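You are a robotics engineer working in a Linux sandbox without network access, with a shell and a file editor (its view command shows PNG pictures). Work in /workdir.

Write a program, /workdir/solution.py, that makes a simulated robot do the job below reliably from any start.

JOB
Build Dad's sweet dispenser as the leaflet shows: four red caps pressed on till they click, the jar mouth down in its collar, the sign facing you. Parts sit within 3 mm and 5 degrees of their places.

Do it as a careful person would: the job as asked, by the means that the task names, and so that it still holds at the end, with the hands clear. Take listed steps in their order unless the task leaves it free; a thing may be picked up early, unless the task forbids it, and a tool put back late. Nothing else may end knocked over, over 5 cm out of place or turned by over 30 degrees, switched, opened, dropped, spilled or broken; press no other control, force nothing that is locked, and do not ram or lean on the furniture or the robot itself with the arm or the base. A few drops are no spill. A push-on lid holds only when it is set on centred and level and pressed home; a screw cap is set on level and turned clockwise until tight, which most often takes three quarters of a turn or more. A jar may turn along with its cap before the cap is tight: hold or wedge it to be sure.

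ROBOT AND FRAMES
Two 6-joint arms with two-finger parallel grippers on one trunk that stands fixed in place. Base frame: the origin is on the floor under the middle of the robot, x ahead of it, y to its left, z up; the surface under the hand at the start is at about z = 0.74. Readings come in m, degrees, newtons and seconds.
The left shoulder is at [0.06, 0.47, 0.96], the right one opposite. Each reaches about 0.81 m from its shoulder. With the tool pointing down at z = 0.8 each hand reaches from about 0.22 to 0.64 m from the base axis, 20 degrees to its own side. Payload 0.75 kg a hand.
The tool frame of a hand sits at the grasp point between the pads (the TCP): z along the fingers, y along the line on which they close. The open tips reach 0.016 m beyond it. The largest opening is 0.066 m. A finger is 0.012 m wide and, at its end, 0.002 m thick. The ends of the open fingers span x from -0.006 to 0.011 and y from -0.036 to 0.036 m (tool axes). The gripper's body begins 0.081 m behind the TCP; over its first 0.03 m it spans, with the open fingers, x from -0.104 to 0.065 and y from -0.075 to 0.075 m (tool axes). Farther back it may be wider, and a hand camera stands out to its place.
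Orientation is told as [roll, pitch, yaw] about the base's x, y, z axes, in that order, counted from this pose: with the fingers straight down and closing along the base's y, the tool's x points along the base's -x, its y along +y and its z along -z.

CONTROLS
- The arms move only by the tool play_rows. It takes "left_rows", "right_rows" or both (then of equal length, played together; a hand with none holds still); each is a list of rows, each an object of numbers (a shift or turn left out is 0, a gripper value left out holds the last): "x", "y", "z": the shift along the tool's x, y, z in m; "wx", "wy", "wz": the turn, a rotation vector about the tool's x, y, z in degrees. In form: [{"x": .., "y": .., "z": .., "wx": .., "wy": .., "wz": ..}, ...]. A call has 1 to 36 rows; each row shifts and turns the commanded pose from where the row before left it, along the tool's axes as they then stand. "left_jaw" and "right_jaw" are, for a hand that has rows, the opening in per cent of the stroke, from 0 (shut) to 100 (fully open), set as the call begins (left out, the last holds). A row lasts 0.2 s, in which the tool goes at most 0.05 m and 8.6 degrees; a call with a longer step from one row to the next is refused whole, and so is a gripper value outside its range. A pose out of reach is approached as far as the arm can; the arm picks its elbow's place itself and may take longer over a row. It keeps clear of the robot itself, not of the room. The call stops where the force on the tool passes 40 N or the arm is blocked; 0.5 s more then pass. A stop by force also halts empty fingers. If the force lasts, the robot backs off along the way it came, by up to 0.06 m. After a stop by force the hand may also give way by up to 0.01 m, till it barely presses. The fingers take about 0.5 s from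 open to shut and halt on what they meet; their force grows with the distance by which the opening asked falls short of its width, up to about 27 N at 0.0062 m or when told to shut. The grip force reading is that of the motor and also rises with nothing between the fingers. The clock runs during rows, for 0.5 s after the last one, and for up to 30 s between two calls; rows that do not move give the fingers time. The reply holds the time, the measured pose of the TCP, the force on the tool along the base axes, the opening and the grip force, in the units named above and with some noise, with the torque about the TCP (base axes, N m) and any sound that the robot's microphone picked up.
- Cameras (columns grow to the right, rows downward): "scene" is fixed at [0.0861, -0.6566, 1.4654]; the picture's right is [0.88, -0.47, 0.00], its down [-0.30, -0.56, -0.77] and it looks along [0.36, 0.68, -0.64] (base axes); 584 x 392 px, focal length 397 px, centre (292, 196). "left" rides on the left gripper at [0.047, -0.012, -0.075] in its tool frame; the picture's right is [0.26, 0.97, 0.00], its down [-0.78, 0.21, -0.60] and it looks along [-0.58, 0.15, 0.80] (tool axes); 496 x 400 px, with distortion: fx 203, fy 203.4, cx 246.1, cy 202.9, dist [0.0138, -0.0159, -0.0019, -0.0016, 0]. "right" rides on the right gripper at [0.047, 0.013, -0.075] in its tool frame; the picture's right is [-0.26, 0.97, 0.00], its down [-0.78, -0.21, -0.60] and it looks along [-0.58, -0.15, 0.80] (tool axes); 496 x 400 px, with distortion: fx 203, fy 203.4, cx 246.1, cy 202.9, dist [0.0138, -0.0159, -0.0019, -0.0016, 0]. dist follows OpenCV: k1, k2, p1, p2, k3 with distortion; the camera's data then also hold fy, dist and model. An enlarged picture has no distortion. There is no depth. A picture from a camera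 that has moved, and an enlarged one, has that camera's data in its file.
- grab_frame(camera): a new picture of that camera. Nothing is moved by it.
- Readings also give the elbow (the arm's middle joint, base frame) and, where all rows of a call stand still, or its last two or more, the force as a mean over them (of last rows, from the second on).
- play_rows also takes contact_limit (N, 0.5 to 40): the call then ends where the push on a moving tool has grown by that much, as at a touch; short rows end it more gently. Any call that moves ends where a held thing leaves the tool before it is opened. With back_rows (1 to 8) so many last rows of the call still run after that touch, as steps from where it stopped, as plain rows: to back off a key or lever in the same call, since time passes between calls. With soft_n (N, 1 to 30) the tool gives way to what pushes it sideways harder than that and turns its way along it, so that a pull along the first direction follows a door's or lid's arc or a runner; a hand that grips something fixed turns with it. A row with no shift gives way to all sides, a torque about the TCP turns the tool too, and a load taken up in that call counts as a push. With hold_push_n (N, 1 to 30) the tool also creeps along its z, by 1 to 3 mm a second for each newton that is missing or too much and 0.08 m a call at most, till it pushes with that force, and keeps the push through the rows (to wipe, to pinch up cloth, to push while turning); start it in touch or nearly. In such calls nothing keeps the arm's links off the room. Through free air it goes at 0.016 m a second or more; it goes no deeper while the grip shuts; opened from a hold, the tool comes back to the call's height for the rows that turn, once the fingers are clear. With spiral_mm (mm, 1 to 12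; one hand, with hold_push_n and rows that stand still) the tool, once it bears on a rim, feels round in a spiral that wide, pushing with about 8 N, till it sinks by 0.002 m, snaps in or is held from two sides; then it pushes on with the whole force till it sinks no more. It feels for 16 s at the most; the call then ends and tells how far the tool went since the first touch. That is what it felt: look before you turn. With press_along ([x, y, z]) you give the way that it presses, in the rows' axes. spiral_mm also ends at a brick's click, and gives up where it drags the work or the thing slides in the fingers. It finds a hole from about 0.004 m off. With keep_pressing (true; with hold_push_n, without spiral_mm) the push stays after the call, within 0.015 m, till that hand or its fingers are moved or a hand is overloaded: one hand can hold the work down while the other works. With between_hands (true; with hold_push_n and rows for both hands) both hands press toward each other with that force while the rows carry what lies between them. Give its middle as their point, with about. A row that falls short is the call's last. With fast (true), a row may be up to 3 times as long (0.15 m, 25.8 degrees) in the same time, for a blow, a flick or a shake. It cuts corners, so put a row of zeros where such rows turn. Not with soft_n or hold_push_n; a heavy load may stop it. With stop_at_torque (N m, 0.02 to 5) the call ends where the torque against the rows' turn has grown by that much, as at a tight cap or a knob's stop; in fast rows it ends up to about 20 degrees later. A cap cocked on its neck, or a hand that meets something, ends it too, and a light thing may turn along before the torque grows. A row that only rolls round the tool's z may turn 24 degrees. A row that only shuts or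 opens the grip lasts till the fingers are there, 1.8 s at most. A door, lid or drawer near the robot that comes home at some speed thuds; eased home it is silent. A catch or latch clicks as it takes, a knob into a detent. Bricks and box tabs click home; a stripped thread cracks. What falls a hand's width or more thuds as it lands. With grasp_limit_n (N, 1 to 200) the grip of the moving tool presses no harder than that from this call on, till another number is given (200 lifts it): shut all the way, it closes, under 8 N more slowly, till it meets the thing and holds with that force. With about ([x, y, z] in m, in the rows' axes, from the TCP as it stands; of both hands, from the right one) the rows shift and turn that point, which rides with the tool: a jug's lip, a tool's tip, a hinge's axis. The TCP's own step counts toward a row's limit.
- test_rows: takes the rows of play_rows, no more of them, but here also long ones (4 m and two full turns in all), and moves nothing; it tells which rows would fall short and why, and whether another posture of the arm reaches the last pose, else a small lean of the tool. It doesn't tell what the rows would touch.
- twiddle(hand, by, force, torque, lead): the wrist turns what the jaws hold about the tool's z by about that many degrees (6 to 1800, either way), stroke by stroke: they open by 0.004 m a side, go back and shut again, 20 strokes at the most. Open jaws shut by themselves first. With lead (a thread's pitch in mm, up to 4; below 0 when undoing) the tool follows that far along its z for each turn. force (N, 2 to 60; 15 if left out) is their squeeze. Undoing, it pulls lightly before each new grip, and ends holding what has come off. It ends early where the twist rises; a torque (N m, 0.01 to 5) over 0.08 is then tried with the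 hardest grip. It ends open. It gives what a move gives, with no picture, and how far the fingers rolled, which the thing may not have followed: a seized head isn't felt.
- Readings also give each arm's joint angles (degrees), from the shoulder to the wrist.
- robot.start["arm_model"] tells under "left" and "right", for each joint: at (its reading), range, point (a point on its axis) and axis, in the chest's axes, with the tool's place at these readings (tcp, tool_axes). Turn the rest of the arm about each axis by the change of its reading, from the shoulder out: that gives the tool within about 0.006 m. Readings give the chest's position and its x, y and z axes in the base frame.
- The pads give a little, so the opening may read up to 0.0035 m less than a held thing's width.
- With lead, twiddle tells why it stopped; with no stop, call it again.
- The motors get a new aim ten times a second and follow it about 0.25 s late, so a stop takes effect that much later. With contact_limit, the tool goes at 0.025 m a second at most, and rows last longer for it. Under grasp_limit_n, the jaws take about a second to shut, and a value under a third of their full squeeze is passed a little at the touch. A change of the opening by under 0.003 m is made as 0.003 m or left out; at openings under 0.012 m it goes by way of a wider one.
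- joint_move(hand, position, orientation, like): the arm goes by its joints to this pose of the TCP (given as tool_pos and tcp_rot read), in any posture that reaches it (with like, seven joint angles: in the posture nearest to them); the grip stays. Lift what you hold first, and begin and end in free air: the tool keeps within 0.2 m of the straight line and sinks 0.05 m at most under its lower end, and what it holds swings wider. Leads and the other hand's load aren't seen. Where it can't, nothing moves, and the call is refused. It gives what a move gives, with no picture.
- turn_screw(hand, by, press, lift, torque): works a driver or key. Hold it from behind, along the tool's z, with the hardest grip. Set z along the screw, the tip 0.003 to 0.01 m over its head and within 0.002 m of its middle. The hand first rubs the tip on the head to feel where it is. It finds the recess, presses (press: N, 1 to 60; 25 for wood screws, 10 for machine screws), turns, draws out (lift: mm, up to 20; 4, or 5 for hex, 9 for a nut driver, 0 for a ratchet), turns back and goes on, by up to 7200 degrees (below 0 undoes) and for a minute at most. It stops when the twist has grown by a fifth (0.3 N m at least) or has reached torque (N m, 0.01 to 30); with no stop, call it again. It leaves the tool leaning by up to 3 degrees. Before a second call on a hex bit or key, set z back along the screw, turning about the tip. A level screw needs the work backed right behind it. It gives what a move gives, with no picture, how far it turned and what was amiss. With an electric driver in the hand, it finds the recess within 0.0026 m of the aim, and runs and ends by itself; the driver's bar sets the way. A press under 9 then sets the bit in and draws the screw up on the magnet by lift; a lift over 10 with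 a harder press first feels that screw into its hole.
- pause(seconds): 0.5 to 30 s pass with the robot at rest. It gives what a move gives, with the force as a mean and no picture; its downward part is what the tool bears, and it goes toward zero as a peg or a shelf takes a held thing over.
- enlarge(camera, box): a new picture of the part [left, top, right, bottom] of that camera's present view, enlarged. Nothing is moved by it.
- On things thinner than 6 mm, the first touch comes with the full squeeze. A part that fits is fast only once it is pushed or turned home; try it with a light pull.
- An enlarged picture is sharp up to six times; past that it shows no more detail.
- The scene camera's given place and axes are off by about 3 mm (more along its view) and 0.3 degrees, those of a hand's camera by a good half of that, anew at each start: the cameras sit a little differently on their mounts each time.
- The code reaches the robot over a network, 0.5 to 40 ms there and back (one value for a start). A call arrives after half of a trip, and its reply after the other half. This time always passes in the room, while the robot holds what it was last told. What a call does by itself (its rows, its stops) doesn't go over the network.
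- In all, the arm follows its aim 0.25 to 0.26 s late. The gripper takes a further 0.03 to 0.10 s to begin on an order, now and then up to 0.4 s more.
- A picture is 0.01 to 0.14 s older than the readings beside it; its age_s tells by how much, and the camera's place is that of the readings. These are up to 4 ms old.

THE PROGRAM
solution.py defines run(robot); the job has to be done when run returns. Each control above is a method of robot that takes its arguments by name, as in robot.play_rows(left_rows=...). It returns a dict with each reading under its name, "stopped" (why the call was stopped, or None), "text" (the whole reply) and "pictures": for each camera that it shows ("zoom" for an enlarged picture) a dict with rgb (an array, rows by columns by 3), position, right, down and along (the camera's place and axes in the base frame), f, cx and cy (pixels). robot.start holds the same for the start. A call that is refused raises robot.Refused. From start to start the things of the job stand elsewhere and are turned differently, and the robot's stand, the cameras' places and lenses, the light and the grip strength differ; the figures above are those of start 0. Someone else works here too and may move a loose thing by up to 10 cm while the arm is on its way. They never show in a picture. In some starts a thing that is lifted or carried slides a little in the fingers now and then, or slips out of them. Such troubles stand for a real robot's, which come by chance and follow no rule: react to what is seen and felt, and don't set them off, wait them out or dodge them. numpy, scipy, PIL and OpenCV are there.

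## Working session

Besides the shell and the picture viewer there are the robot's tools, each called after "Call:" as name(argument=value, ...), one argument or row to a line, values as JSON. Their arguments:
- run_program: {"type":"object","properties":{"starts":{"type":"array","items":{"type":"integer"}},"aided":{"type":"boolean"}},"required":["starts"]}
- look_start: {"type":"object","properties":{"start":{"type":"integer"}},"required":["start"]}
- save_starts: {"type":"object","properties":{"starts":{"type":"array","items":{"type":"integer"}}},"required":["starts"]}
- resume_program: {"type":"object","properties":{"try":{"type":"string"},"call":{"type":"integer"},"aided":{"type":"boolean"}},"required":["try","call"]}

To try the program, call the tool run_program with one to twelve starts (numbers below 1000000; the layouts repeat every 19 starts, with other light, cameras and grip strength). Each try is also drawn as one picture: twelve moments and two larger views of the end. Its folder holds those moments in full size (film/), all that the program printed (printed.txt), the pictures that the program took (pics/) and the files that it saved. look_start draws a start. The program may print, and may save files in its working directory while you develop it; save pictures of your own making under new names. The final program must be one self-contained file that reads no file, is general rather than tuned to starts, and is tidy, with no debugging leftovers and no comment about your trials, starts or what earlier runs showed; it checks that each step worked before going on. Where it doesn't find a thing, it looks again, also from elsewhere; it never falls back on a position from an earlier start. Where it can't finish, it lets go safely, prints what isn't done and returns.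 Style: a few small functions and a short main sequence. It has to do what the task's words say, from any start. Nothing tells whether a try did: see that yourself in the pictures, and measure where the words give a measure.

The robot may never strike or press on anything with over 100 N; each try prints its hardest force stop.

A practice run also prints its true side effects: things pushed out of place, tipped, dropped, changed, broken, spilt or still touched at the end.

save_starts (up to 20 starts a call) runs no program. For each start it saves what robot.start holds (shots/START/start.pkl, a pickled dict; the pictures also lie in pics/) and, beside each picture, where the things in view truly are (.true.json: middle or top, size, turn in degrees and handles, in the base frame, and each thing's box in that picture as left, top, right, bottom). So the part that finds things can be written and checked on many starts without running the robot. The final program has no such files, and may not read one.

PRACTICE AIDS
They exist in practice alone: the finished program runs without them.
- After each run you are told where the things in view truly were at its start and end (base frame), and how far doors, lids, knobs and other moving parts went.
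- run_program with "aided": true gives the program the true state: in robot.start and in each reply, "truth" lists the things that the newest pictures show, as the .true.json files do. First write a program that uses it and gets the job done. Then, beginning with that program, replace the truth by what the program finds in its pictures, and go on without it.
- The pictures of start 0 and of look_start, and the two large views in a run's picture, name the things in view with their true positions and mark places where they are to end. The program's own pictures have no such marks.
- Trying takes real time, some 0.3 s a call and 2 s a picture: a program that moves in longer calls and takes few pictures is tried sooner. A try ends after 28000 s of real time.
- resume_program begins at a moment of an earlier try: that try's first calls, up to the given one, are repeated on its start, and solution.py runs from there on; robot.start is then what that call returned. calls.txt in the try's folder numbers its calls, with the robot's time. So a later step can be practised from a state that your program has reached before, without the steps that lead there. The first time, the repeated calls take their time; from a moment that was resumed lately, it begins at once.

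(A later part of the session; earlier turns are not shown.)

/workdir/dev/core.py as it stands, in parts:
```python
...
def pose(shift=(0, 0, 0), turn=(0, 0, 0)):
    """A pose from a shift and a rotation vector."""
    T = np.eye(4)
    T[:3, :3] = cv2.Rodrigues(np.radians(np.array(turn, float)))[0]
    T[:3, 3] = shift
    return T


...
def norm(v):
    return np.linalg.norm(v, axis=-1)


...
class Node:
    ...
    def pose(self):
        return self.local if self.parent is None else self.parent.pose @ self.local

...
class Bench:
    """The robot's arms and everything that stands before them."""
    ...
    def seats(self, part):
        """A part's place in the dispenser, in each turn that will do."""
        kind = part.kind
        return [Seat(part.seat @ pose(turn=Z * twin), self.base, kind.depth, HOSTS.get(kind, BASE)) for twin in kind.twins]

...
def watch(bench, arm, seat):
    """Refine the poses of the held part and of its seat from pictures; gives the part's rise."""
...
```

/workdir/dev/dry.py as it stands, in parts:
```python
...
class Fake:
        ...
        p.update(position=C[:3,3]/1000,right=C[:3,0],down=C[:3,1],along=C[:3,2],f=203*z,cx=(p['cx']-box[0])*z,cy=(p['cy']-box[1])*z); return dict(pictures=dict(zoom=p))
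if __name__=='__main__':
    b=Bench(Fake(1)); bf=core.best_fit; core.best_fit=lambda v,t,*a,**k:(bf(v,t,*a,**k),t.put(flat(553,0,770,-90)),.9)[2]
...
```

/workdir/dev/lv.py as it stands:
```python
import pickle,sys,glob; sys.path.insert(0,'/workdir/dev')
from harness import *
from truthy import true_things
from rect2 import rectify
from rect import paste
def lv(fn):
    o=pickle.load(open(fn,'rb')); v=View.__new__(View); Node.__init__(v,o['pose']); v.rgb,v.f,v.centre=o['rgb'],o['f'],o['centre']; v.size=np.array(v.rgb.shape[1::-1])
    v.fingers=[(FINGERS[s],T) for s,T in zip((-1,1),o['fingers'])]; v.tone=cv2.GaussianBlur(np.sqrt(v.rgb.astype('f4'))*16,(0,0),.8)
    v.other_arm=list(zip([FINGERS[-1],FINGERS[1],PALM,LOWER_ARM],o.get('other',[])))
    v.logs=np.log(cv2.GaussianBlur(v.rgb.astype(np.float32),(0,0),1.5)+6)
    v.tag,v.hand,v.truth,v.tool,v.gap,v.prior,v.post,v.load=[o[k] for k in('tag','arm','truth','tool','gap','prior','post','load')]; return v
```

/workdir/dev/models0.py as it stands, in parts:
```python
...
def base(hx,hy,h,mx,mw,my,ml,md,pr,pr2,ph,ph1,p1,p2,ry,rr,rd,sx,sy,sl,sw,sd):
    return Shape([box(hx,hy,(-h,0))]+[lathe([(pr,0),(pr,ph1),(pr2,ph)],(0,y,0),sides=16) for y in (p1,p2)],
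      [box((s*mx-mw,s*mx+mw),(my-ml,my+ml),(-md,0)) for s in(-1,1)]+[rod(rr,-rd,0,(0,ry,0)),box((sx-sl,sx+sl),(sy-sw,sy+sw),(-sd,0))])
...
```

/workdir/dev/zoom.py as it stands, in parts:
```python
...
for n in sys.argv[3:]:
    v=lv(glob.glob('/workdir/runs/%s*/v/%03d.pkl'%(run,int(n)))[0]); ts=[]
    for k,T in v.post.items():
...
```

View /tmp/m.png

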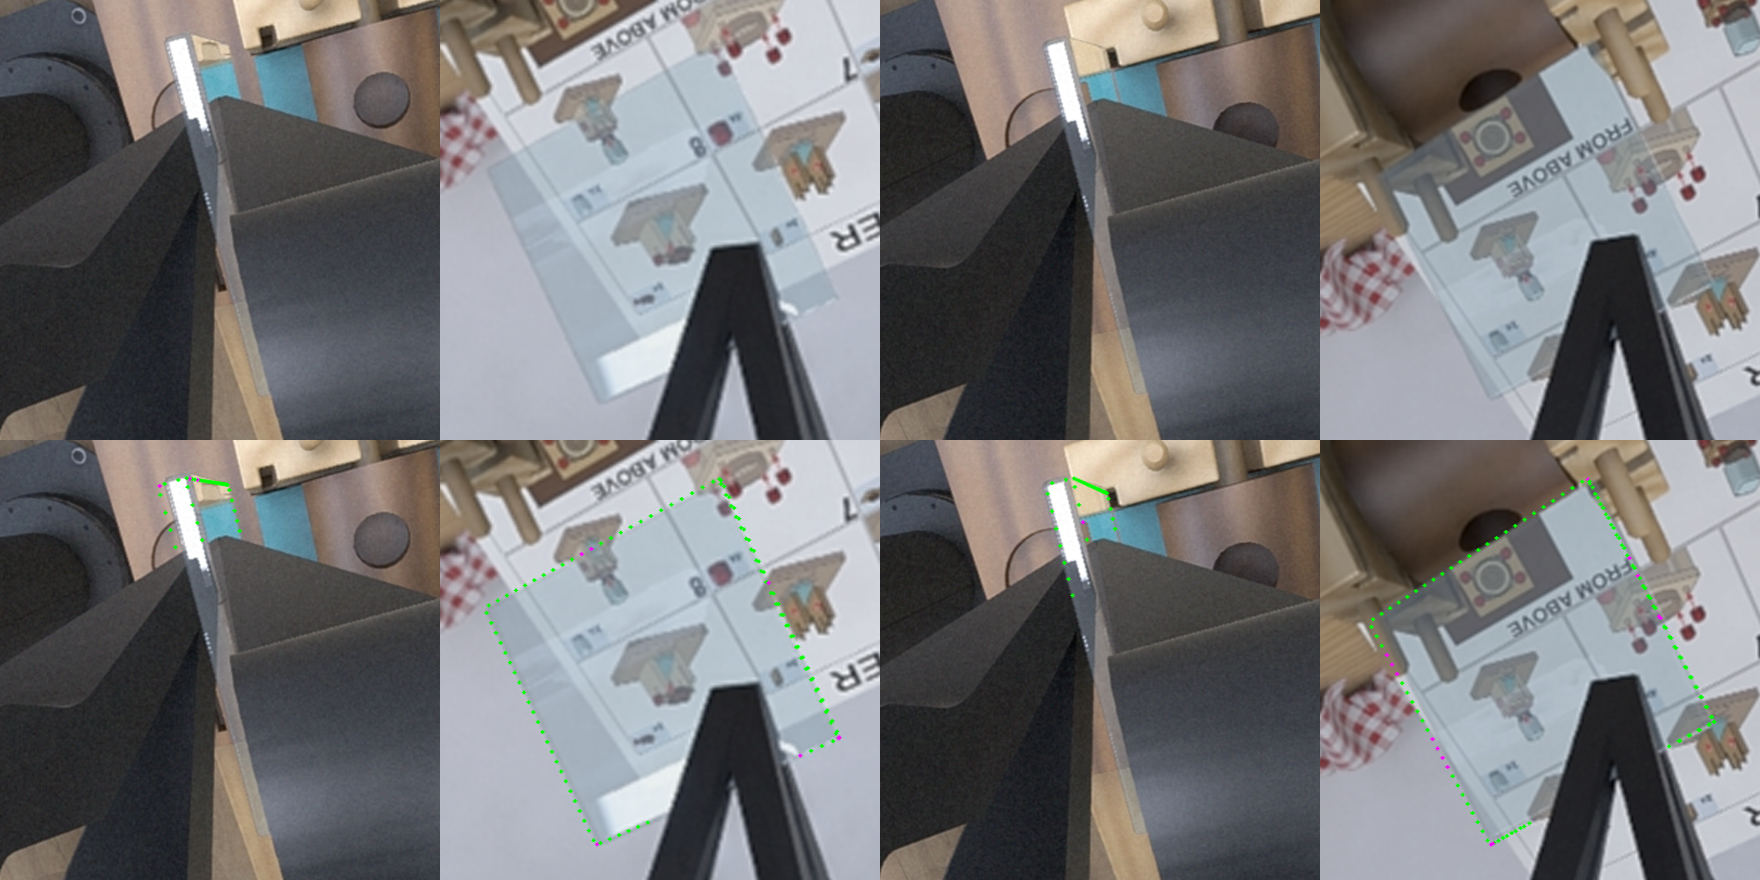

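```bash
cd /workdir && cat > dev/rewatch.py <<'E'
from lv import *
from dry import Fake
def scene(v,which='prior'):
    b=Bench(Fake(1)); P=getattr(v,which)
    b.base.put(P['base'])
    for t in b.trays: t.put(P[t.name])
    for p in b.parts:
        if p.name in P:
            T=P[p.name]; p.put(T)
            if any(norm(six(inv(s.pose)@T))<2 for s in b.seats(p)) and p.name!=v.load: p.put(T,b.base)
    return b
def replay(run,pairs,hold0=None):
    C=None
    for n in pairs:
        V=[lv(glob.glob('/workdir/runs/%s*/v/%03d.pkl'%(run,k))[0]) for k in (n,n+1)]
        b=scene(V[0]); a=[x for x in b.arms if x.name==V[0].hand][0]; part=[p for p in b.parts if p.name==V[0].load][0]
        a.local=V[0].tool; a.load=part; a.hold.local=pose(PAD)
        if C is None: C=inv(a.pose)@part.pose; C=hold0(C) if hold0 else C
        part.put(a.pose@C,a.hold)
        if n!=pairs[0] and carry: a.hold.local=H
        it=iter(V); a.picture=a.other.picture=lambda *x,**k:next(it); a.other.watching=True
        seat=min(b.seats(part),key=lambda s:norm(six(inv(s.pose)@part.pose)[3:])); out=[]
        core.note=lambda *x:out.append(x)
        watch(b,a,seat); H=a.hold.local
        print(n,[x[1] for x in out if 'in hand' in x[0]][0],six(inv(pose(PAD))@H),'at',six(inv(seat.pose)@part.pose))
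def planar(C):
    y=C[1,:3]; k=np.argmax(abs(y)); want=np.sign(y[k])*Y; have=C[:3,k]; ax=np.degrees(np.cross(have,want)); return pose(PAD,ax)@pose(-PAD)@C
if __name__=='__main__':
  for carry,sp in ((0,(3,1,3,1,3,1)),(0,(3,.5,3,.12,3,.12)),(1,(3,.5,3,.12,3,.12)),(1,(1.5,.3,1.5,.08,1.5,.08))):
    core.IN_HAND=sp; print(carry,sp); replay('034',[249,252,263,268,284,299,308],planar)
E
python3 dev/rewatch.py
```

```text
0 (3, 1, 3, 1, 3, 1)
249 [9.01] [-2.04  0.33 -0.73 -0.43  0.43 -0.76] at [  3.36 -11.88 100.42   2.02   0.36   0.17]
252 [8.96] [-1.64  0.11 -1.2  -0.75  1.2   0.28] at [-1.56 -1.37 68.87 -0.13 -0.03 -1.08]
263 [9.1] [-1.76  0.2  -0.9  -0.41  1.08 -0.18] at [-3.63  0.59 61.28 -0.81 -0.52  0.61]
268 [8.5] [-1.86  0.38 -1.06 -0.54  0.36 -0.56] at [ 1.47  0.79 76.16  1.71  1.78  1.96]
284 [9.07] [-1.5   1.01 -0.94  0.42  1.29 -0.16] at [-1.1   0.58 56.23 -1.08  3.23  1.64]
299 [8.55] [-1.81  0.34 -0.82 -0.51  0.82 -0.78] at [ 4.05  2.26 81.49  0.63  1.05  1.5 ]
308 [9.21] [-2.03  0.81 -0.09  0.08  0.48  0.53] at [ 5.68  1.4  81.79 -0.13 -0.31  0.32]
0 (3, 0.5, 3, 0.12, 3, 0.12)
249 [8.9] [-1.9   0.19 -1.06 -0.18  0.57 -0.09] at [  3.21 -12.44 100.54   1.56   0.5   -0.38]
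252 [8.89] [-1.6   0.19 -1.31 -0.15  1.26 -0.04] at [-1.61 -1.54 68.89 -0.59  0.03 -0.57]
263 [9.06] [-1.69  0.2  -1.05 -0.15  1.08 -0.05] at [-3.65  0.38 61.36 -1.09 -0.53  0.57]
268 [8.3] [-1.96  0.89 -0.83 -0.06  0.19 -0.02] at [ 1.63  0.71 76.11  1.08  1.63  1.61]
284 [8.77] [-1.53  0.87 -0.82  0.01  1.27 -0.01] at [-1.09  0.62 56.19 -0.77  3.19  1.36]
299 [8.18] [-1.66  0.21 -1.11 -0.17  0.94 -0.08] at [ 3.91  1.61 81.65  0.08  1.15  0.96]
308 [8.3] [-2.09  0.75  0.12 -0.05  0.47 -0.01] at [ 5.69  1.67 81.71  0.17 -0.33  0.78]
1 (3, 0.5, 3, 0.12, 3, 0.12)
249 [8.9] [-1.9   0.19 -1.06 -0.18  0.57 -0.09] at [  3.21 -12.44 100.54   1.56   0.5   -0.38]
252 [8.18] [-1.64  0.22 -1.3  -0.3   1.18 -0.14] at [-1.52 -1.37 68.9  -0.42 -0.04 -0.54]
263 [8.7] [-1.83  0.2  -0.95 -0.34  0.65 -0.16] at [-3.22  0.55 61.34 -0.87 -0.94  0.61]
268 [8.92] [-1.81  0.34 -1.21 -0.44  0.4  -0.22] at [ 1.45  0.54 76.22  1.51  1.82  1.67]
284 [8.47] [-1.57  0.37 -1.02 -0.4   1.39 -0.24] at [-1.11  0.53 56.24 -0.3   3.3   1.41]
299 [8.25] [-1.74  0.26 -0.98 -0.49  0.87 -0.3 ] at [ 3.99  1.96 81.58  0.44  1.08  1.05]
308 [8.32] [-1.94  0.21 -0.38 -0.53  0.75 -0.33] at [ 5.47  1.61 81.88  0.73 -0.06  0.93]
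1 (1.5, 0.3, 1.5, 0.08, 1.5, 0.08)
249 [8.71] [-1.89  0.15 -1.   -0.07  0.58 -0.03] at [  3.19 -12.6  100.54   1.44   0.51  -0.39]
252 [8.18] [-1.62  0.19 -1.31 -0.14  1.26 -0.06] at [-1.6  -1.55 68.91 -0.6   0.04 -0.56]
263 [8.69] [-1.76  0.2  -1.07 -0.19  0.74 -0.09] at [-3.32  0.43 61.39 -1.03 -0.86  0.58]
268 [8.71] [-1.79  0.36 -1.26 -0.27  0.44 -0.12] at [ 1.43  0.41 76.23  1.31  1.86  1.65]
284 [8.37] [-1.62  0.62 -0.88 -0.24  1.34 -0.14] at [-1.05  0.6  56.19 -0.48  3.26  1.39]
299 [8.34] [-1.93  0.89 -0.56 -0.17  0.51 -0.12] at [ 4.32  2.28 81.41  0.09  0.74  0.99]
308 [9.13] [-2.07  0.84  0.02 -0.11  0.44 -0.1 ] at [ 5.72  1.83 81.71  0.27 -0.34  0.84]
```

```bash
cd /workdir && wc -l src/*.py
```

```text
  217 src/p1_geo.py
  121 src/p2_kit.py
  261 src/p3_arm.py
  179 src/p4_see.py
  375 src/p5_plan.py
  167 src/p6_grip.py
  360 src/p7_job.py
   55 src/p8_main.py
 1735 total
```

```bash
cd /workdir && cat src/p1_geo.py src/p2_kit.py
```

```text
"""Builds the sweet dispenser of the leaflet with two arms and their hand cameras.

Lengths are in mm and angles in degrees; a pose is a 4 x 4 matrix. Every part has an edge model
that is found and tracked in the pictures. The oak base also serves to calibrate the arms.
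"""
import itertools

import cv2
import numpy as np
from scipy.optimize import least_squares
from scipy.spatial import ConvexHull
from scipy.spatial.transform import Rotation

# ------------------------------------------------------------------------------------ poses


def pose(shift=(0, 0, 0), turn=(0, 0, 0)):
    """A pose from a shift and a rotation vector."""
    T = np.eye(4)
    T[:3, :3] = cv2.Rodrigues(np.radians(np.array(turn, float)))[0]
    T[:3, 3] = shift
    return T


def flat(x, y, z, yaw=0.0):
    return pose((x, y, z), (0, 0, yaw))


def inv(T):
    out = np.eye(4)
    out[:3, :3] = T[:3, :3].T
    out[:3, 3] = -T[:3, :3].T @ T[:3, 3]
    return out


def apply(T, points):
    return np.asarray(points, float) @ T[:3, :3].T + T[:3, 3]


def six(T):
    """The shift and the rotation vector of a pose."""
    return np.r_[T[:3, 3], Rotation.from_matrix(T[:3, :3]).as_rotvec(degrees=True)]


def from_six(values):
    return pose(values[:3], values[3:])


def raised(T, height):
    return pose((0, 0, height)) @ T


def between(A, B, share):
    return A @ from_six(share * six(inv(A) @ B))


def yaw_of(T):
    return np.degrees(np.arctan2(T[1, 0] - T[0, 1], T[0, 0] + T[1, 1]))


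def angle(a, b):
    return np.degrees(np.arccos(np.clip(unit(a) @ unit(b), -1, 1)))


def wrap(degrees, period=360.0):
    return (degrees + period / 2) % period - period / 2


def norm(v):
    return np.linalg.norm(v, axis=-1)


def unit(v):
    return np.asarray(v, float) / (norm(v) + 1e-12)


def span(reach, step):
    """Even steps from -reach to reach."""
    count = int(round(reach / step))
    return np.arange(-count, count + 1) * step


X, Y, Z = np.eye(3)

# ------------------------------------------------------------------------------------ shapes


def box(x, y, z):
    """Corners of a box; each side is a (low, high) pair or a half width."""
    return np.array(list(itertools.product(*[(-s, s) if np.isscalar(s) else s for s in (x, y, z)])), float)


def lathe(profile, at=(0, 0, 0), axis=2, sides=32):
    """Corners of a turned solid with a profile of (radius, height) pairs."""
    a = np.arange(sides) * 2 * np.pi / sides
    rings = [np.c_[r * np.cos(a), r * np.sin(a), np.full(sides, h)] for r, h in profile]
    return np.roll(np.vstack(rings), axis - 2, axis=1) + at


def rod(radius, low, high, at=(0, 0, 0), axis=2, sides=32):
    return lathe([(radius, low), (radius, high)], at, axis, sides)


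def rounded(half_x, half_y, radius, z):
    """A ring of corners: a rectangle with round corners at height z."""
    a = np.radians((np.arange(4)[:, None] * 90 + np.linspace(0, 90, 6)).ravel())
    sx, sy = np.repeat([1, -1, -1, 1], 6), np.repeat([1, 1, -1, -1], 6)
    return np.c_[sx * (half_x - radius) + radius * np.cos(a), sy * (half_y - radius) + radius * np.sin(a), np.full(24, z)]


class Solid:
    """A convex solid: its face planes, and its edges with the normals beside them."""

    def __init__(self, corners):
        hull = ConvexHull(corners)
        self.corners, self.planes = corners, np.unique(hull.equations.round(5), axis=0)
        edges = {}
        for face, (ids, others) in enumerate(zip(hull.simplices, hull.neighbors)):
            for k, other in enumerate(others):
                n1, n2 = hull.equations[face, :3], hull.equations[other, :3]
                if n1 @ n2 < 0.9999:
                    edges[tuple(sorted(np.delete(ids, k)))] = (n1, n2)
        self.edges = [(corners[i], corners[j], *edges[i, j]) for i, j in sorted(edges)]

    def distance(self, points):
        """Signed distance, nearly; below 0 inside."""
        return (self.planes[:, :3] @ points.T + self.planes[:, 3:]).max(0)

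    def crossing(self, eye, rays, grow):
        """Where rays enter and leave the solid, as parts of their length."""
        slope = self.planes[:, :3] @ rays.T
        slope[np.abs(slope) < 1e-9] = 1e-9
        t = (grow - self.planes[:, :3] @ eye - self.planes[:, 3])[:, None] / slope
        return np.where(slope < 0, t, -np.inf).max(0), np.where(slope > 0, t, np.inf).min(0)


class Shape:
    """Convex solids with convex cuts, and points along all edges that a camera may see."""

    def __init__(self, adds, cuts=(), step=2.53):
        self.adds, self.cuts = [Solid(c) for c in adds], [Solid(c) for c in cuts]
        self.corners = np.vstack(adds)
        self.middle = (self.corners.min(0) + self.corners.max(0)) / 2
        self.radius = norm(self.corners - self.middle).max()
        rows = []
        for solid in self.adds + self.cuts:
            for a, b, n1, n2 in solid.edges:
                smooth, length = n1 @ n2 > 0.88, norm(b - a)
                count = 0 if smooth and solid in self.cuts else int(length / step) + 1
                rows += [np.r_[a + (k + 0.5) / count * (b - a), (b - a) / length, n1, n2, smooth, length / count]
                         for k in range(count)]
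        rows = np.array(rows)
        across = np.cross(rows[:, 3:6], rows[:, 6:9])
        filled = sum(self.holds(rows[:, :3] + 0.15 * (np.cos(a) * rows[:, 6:9] + np.sin(a) * across)).astype(int)
                     for a in (np.arange(16) + 0.5) * np.pi / 8)
        rows = rows[(filled > 0) & (filled < 16) & ((filled != 8) | (rows[:, 12] > 0))]
        self.points, self.along, self.n1, self.n2 = rows[:, 0:3], rows[:, 3:6], rows[:, 6:9], rows[:, 9:12]
        self.smooth, self.length = rows[:, 12] > 0, rows[:, 13]
        self.walls = [np.array([p for p in cut.planes if self.backs(cut, p)]) for cut in self.cuts]

    def backs(self, cut, plane):
        """Whether there is material behind this face of a cut."""
        face = cut.corners[np.abs(cut.corners @ plane[:3] + plane[3]) < 0.01]
        return self.holds((0.9 * face + 0.1 * face.mean(0)) + 0.3 * plane[:3]).any()

    def holds(self, points):
        inside = np.any([s.distance(points) < 0 for s in self.adds], axis=0)
        for cut in self.cuts:
            inside &= cut.distance(points) > 0
        return inside

    def distance(self, points):
        """Signed distance, nearly; below 0 inside."""
        distance = np.min([s.distance(points) for s in self.adds], axis=0)
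        for walls in self.walls:
            distance = np.maximum(distance, -(walls[:, :3] @ points.T + walls[:, 3:]).max(0))
        return distance

    def hides(self, eye, points, grow=-0.1):
        """Which of the points lie behind this shape as seen from the eye (all in its frame)."""
        rays = points - eye
        cuts = [c.crossing(eye, rays, 0.1) for c in self.cuts]
        hidden = np.zeros(len(points), bool)
        for solid in self.adds:
            enter, leave = solid.crossing(eye, rays, grow)
            enter, leave = np.maximum(enter, 0), np.minimum(leave, 0.999)
            for t in [enter] + [out for _, out in cuts]:
                solid_here = (t >= enter) & (t < leave)
                for a, b in cuts:
                    solid_here &= (t < a) | (t >= b)
                hidden |= solid_here
        return hidden

    def outline(self, eye, most=10000):
        """Indices of the edge points that show from the eye, thinned out evenly."""
        rays = self.points - eye
        rim = (rays * self.n1).sum(1) * (rays * self.n2).sum(1) < 0
        ids = np.flatnonzero(~self.smooth | rim)
        ids = ids[::len(ids) // most + 1]
        return ids[~self.hides(eye, self.points[ids])]


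class Node:
    """Something that has a pose, in the room or riding on a parent."""

    def __init__(self, local=None, parent=None):
        self.local, self.parent = local, parent

    @property
    def pose(self):
        return self.local if self.parent is None else self.parent.pose @ self.local

    def put(self, T, parent=None):
        self.local, self.parent = T if parent is None else inv(parent.pose) @ T, parent

    def chain(self):
        return [self] + ([] if self.parent is None else self.parent.chain())

# ------------------------------------------------------------------------------------ the kit
# Each part's frame is that of the finished dispenser: x to the right, y to the back, z up.

TABLE, TRAY_FLOOR, BASE_THICK, RACK_DEPTH = 740.0, 6.0, 30.0, 12.0
BOTH = (-1, 1)
OAK, PINE, BIRCH, GLASS = (0.33, -0.3, 0.28), (0.22, -0.31, 0.26), (0.1, -0.17, 0.2), (-0.2, 0.03, 0.2)
TEAL, RED, GREY = (-0.65, 0.08, 0.4), (0.95, -0.06, 0.45), (0.03, 0.03, 0.19)


class Kind:
    """What is known of one sort of part.

    tint, patches: its colour, and points of its body that show it.
    grips: (point, closing axis, width) for the pads.
    twins: turns about z that leave it the same.
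    depth: how far it goes into its seat.
    """

    def __init__(self, shape, tint, patches, grips=(), twins=(0,), depth=0.0, clear=False):
        self.shape, self.tint, self.patches = shape, tint, np.array(patches, float)
        self.grips, self.twins, self.depth, self.clear = grips, twins, depth, clear

    def colour(self, logs):
        """How well pixels, given as logarithms, have this kind's tint: (red - green, blue - green, tolerance)."""
        if self.tint is None:
            return np.ones(logs.shape[:-1], np.float32)
        off = np.hypot(logs[..., 0] - logs[..., 1] - self.tint[0], logs[..., 2] - logs[..., 1] - self.tint[1])
        return np.exp(-(off / self.tint[2]) ** 4)


class Thing(Node):
    """A part, the base or a tray. A part has a seat, given from the base."""

    def __init__(self, name, kind, seat=None):
        super().__init__()
        self.name, self.kind, self.shape, self.seat = name, kind, kind.shape, seat
        self.grips_tried = []

    @property
    def corners(self):
        return apply(self.pose, self.shape.corners)

    @property
    def middle(self):
        return apply(self.pose, self.shape.middle)


class Seat(Node):
    """Where a part goes, on the base or a tray: how deep it goes in there, and the kind of thing that takes it."""

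    def __init__(self, local, parent, depth, host):
        super().__init__(local, parent)
        self.depth, self.host = depth, host


def peg(radius, tip, low, high, x, y):
    return lathe([(radius, low), (radius, high - 2.3), (tip, high)], (x, y, 0), sides=16)


def grips_round(height, width):
    return [((0, 0, height), pose(turn=Z * yaw)[:3, 0], width) for yaw in range(0, 180, 15)]


def sheet(half_width, height, tint, twins, depth, clear=False):
    return Kind(Shape([box(half_width, 2, (0, height))]), tint, box(half_width - 8, 0.1, (22, height - 8)),
                [((x, 0, height - 13), Y, 4) for x in (0, -11, 11)], twins, depth, clear)


def tray(fittings, slots):
    rim = [box(150, (s * 141, s * 145), (0, 14)) for s in BOTH] + [box((s * 146, s * 150), 145, (0, 14)) for s in BOTH]
    patches = [(x, y, TRAY_FLOOR) for x in span(130, 65) for y in span(125, 62)]
    return Kind(Shape([box(150, 145, (0, TRAY_FLOOR))] + rim + fittings, slots, step=4.1), BIRCH, patches)


ANY_TURN = tuple(range(0, 360, 15))
BASE = Kind(Shape([box(100, 85, (-28, 0))] + [peg(3.7, 2.9, 0, 9.5, 0, y) for y in (5, 45)],
                  [box((s * 34 - 9.5, s * 34 + 9.5), (-17.5, 67.5), (-12, 0)) for s in BOTH]
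                  + [rod(23.8, -5, 0, (0, -51, 0)), box((40.5, 91.5), (-64.5, -59.5), (-5, 0))]),
            OAK, box(75, 65, (0, 0)), [((0, y, -4), X, 49) for y in (15, 0, 30)] + [((0, 5, 9.5), a, 7.4) for _, a, _ in grips_round(0, 0)])
CHUTE = Kind(Shape([np.array([(x, y, z) for x in (-24, 24) for y, z in ((-42, 0), (42, 0), (42, 37.8), (-42, 12))])]),
             TEAL, box(15, 32, (8, 10)), [((0, 8, 12), X, 48)], depth=9.5)
BOARD = Kind(Shape([box(8.9, 41.9, (0, 112))] + [peg(3, 1.9, 112, 132.5, 0, 20 * s) for s in BOTH],
                   [box((3.7, 8.9), (s * 31.65, s * 36.75), (52, 112)) for s in BOTH] + [box(8.9, 5.7, (81, 112))]),
             PINE, box(3, 25, (30, 95)), [((0, 0, 72), X, 17.8)], depth=12)
DRUM = Kind(Shape([rod(23, -23.8, 23.8, axis=0), rod(4.9, -46, 48, axis=0, sides=16),
                   lathe([(14, 48), (16, 50), (16, 59), (14, 61)], axis=0)]),
            RED, box((52, 57), 5, 5), [((x, 0, 0), Y, 46) for x in (4, -4, 12)], depth=49)
PANE = sheet(29.5, 59.5, None, (0, 180), 60, clear=True)
PANEL = sheet(29.5, 59.5, TEAL, (0, 180), 60)
SIGN = sheet(25, 46, GREY, (0,), 5)
PLATE = Kind(Shape([box(46, 42, (0, 11.9)), rod(28.5, 11.9, 26)],
                   [rod(24.4, 11.9, 26), rod(18, 0, 11.9)] + [rod(3.85, 0, 11.9, (34 * a, 20 * b, 0), sides=16) for a in BOTH for b in BOTH]),
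             PINE, box(38, 34, (11, 11)), grips_round(20, 57), (0, 180), 20.5)
CAP = Kind(Shape([lathe([(8, 0), (8, 12), (7.8, 12.9), (7.2, 13.7), (5.7, 14.8), (2.7, 15.8), (0, 16)], sides=24)]),
           RED, box(3, 3, (5, 11)), grips_round(8.5, 16), ANY_TURN, 8.6)
JAR = Kind(Shape([np.vstack([rounded(25.1, 25.1, 9.1, 95), rounded(27, 27, 11, 92.4), rounded(27, 27, 11, 28.7), rod(22.6, 16.2, 16.2)]),
                  rod(22.6, 0, 16.2)]),
           GLASS, box(14, 14, (40, 80)), [((0, 0, 74), a, 54) for a in (X, Y)], (0, 90, 180, 270), 14, clear=True)
DISH = Kind(Shape([lathe([(21, 0), (27, 17.5)])], [lathe([(20.2, 3), (25.1, 17.5)])]),
            GREY, box(12, 12, (5, 12)), grips_round(13, 54), ANY_TURN, 5)
WOODWORK_TRAY = tray([box((-121, -10), (16.5, 123.5), (6, 17.5))] + [box((x - 4.8, x + 4.8), (-89, -63), (6, 38)) for x in (11, 80)],
                     [box((x - 9.5, x + 9.5), (27.5, 112.5), (10, 17.5)) for x in (-100, -30)]
                     + [box((x - 4.8, x + 4.8), (-81.7, -70.3), (28, 38)) for x in (11, 80)])
FITTINGS_TRAY = tray([box(135, (93, 117), (6, 22))],
                     [box((x - half, x + half), (102.4, 107.6), (10, 22)) for x, half in ((-92, 26), (0, 30.5), (92, 30.5))])
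SHEETS = (PANEL, SIGN, PANE)
WOODWORK, FITTINGS = (BOARD, DRUM, CHUTE, DISH), SHEETS + (PLATE, CAP, JAR)
HOSTS = {DRUM: BOARD, PANE: BOARD, PANEL: BOARD, PLATE: BOARD, CAP: BOARD, JAR: PLATE}
RACK_SLOTS = {BOARD: [(-100, 70, 10), (-30, 70, 10)], DRUM: [(45.5, -76, 33)],
              PANE: [(92, 105, 10), (0, 105, 10)], PANEL: [(0, 105, 10), (92, 105, 10)], SIGN: [(-92, 105, 10)]}


def leaflet_parts():
    """The parts in the order of the leaflet's steps."""
    caps = [Thing("cap %d" % (k + 1), CAP, flat(x, y, 111.9)) for k, (x, y) in enumerate(((-34, 45), (-34, 5), (34, 45), (34, 5)))]
    return [Thing("chute", CHUTE, flat(0, 25, 0)), Thing("right side board", BOARD, flat(34, 25, -12, 180)),
            Thing("left side board", BOARD, flat(-34, 25, -12)), Thing("drum", DRUM, flat(0, 25, 73.9)),
            Thing("acrylic pane", PANE, flat(0, -9.2, 40)), Thing("back panel", PANEL, flat(0, 59.2, 40)),
            Thing("top plate", PLATE, flat(0, 25, 100)), *caps, Thing("jar", JAR, flat(0, 25, 111.9)),
            Thing("dish", DISH, flat(0, -51, -5)), Thing("sign", SIGN, flat(66, -62, -5))]
```

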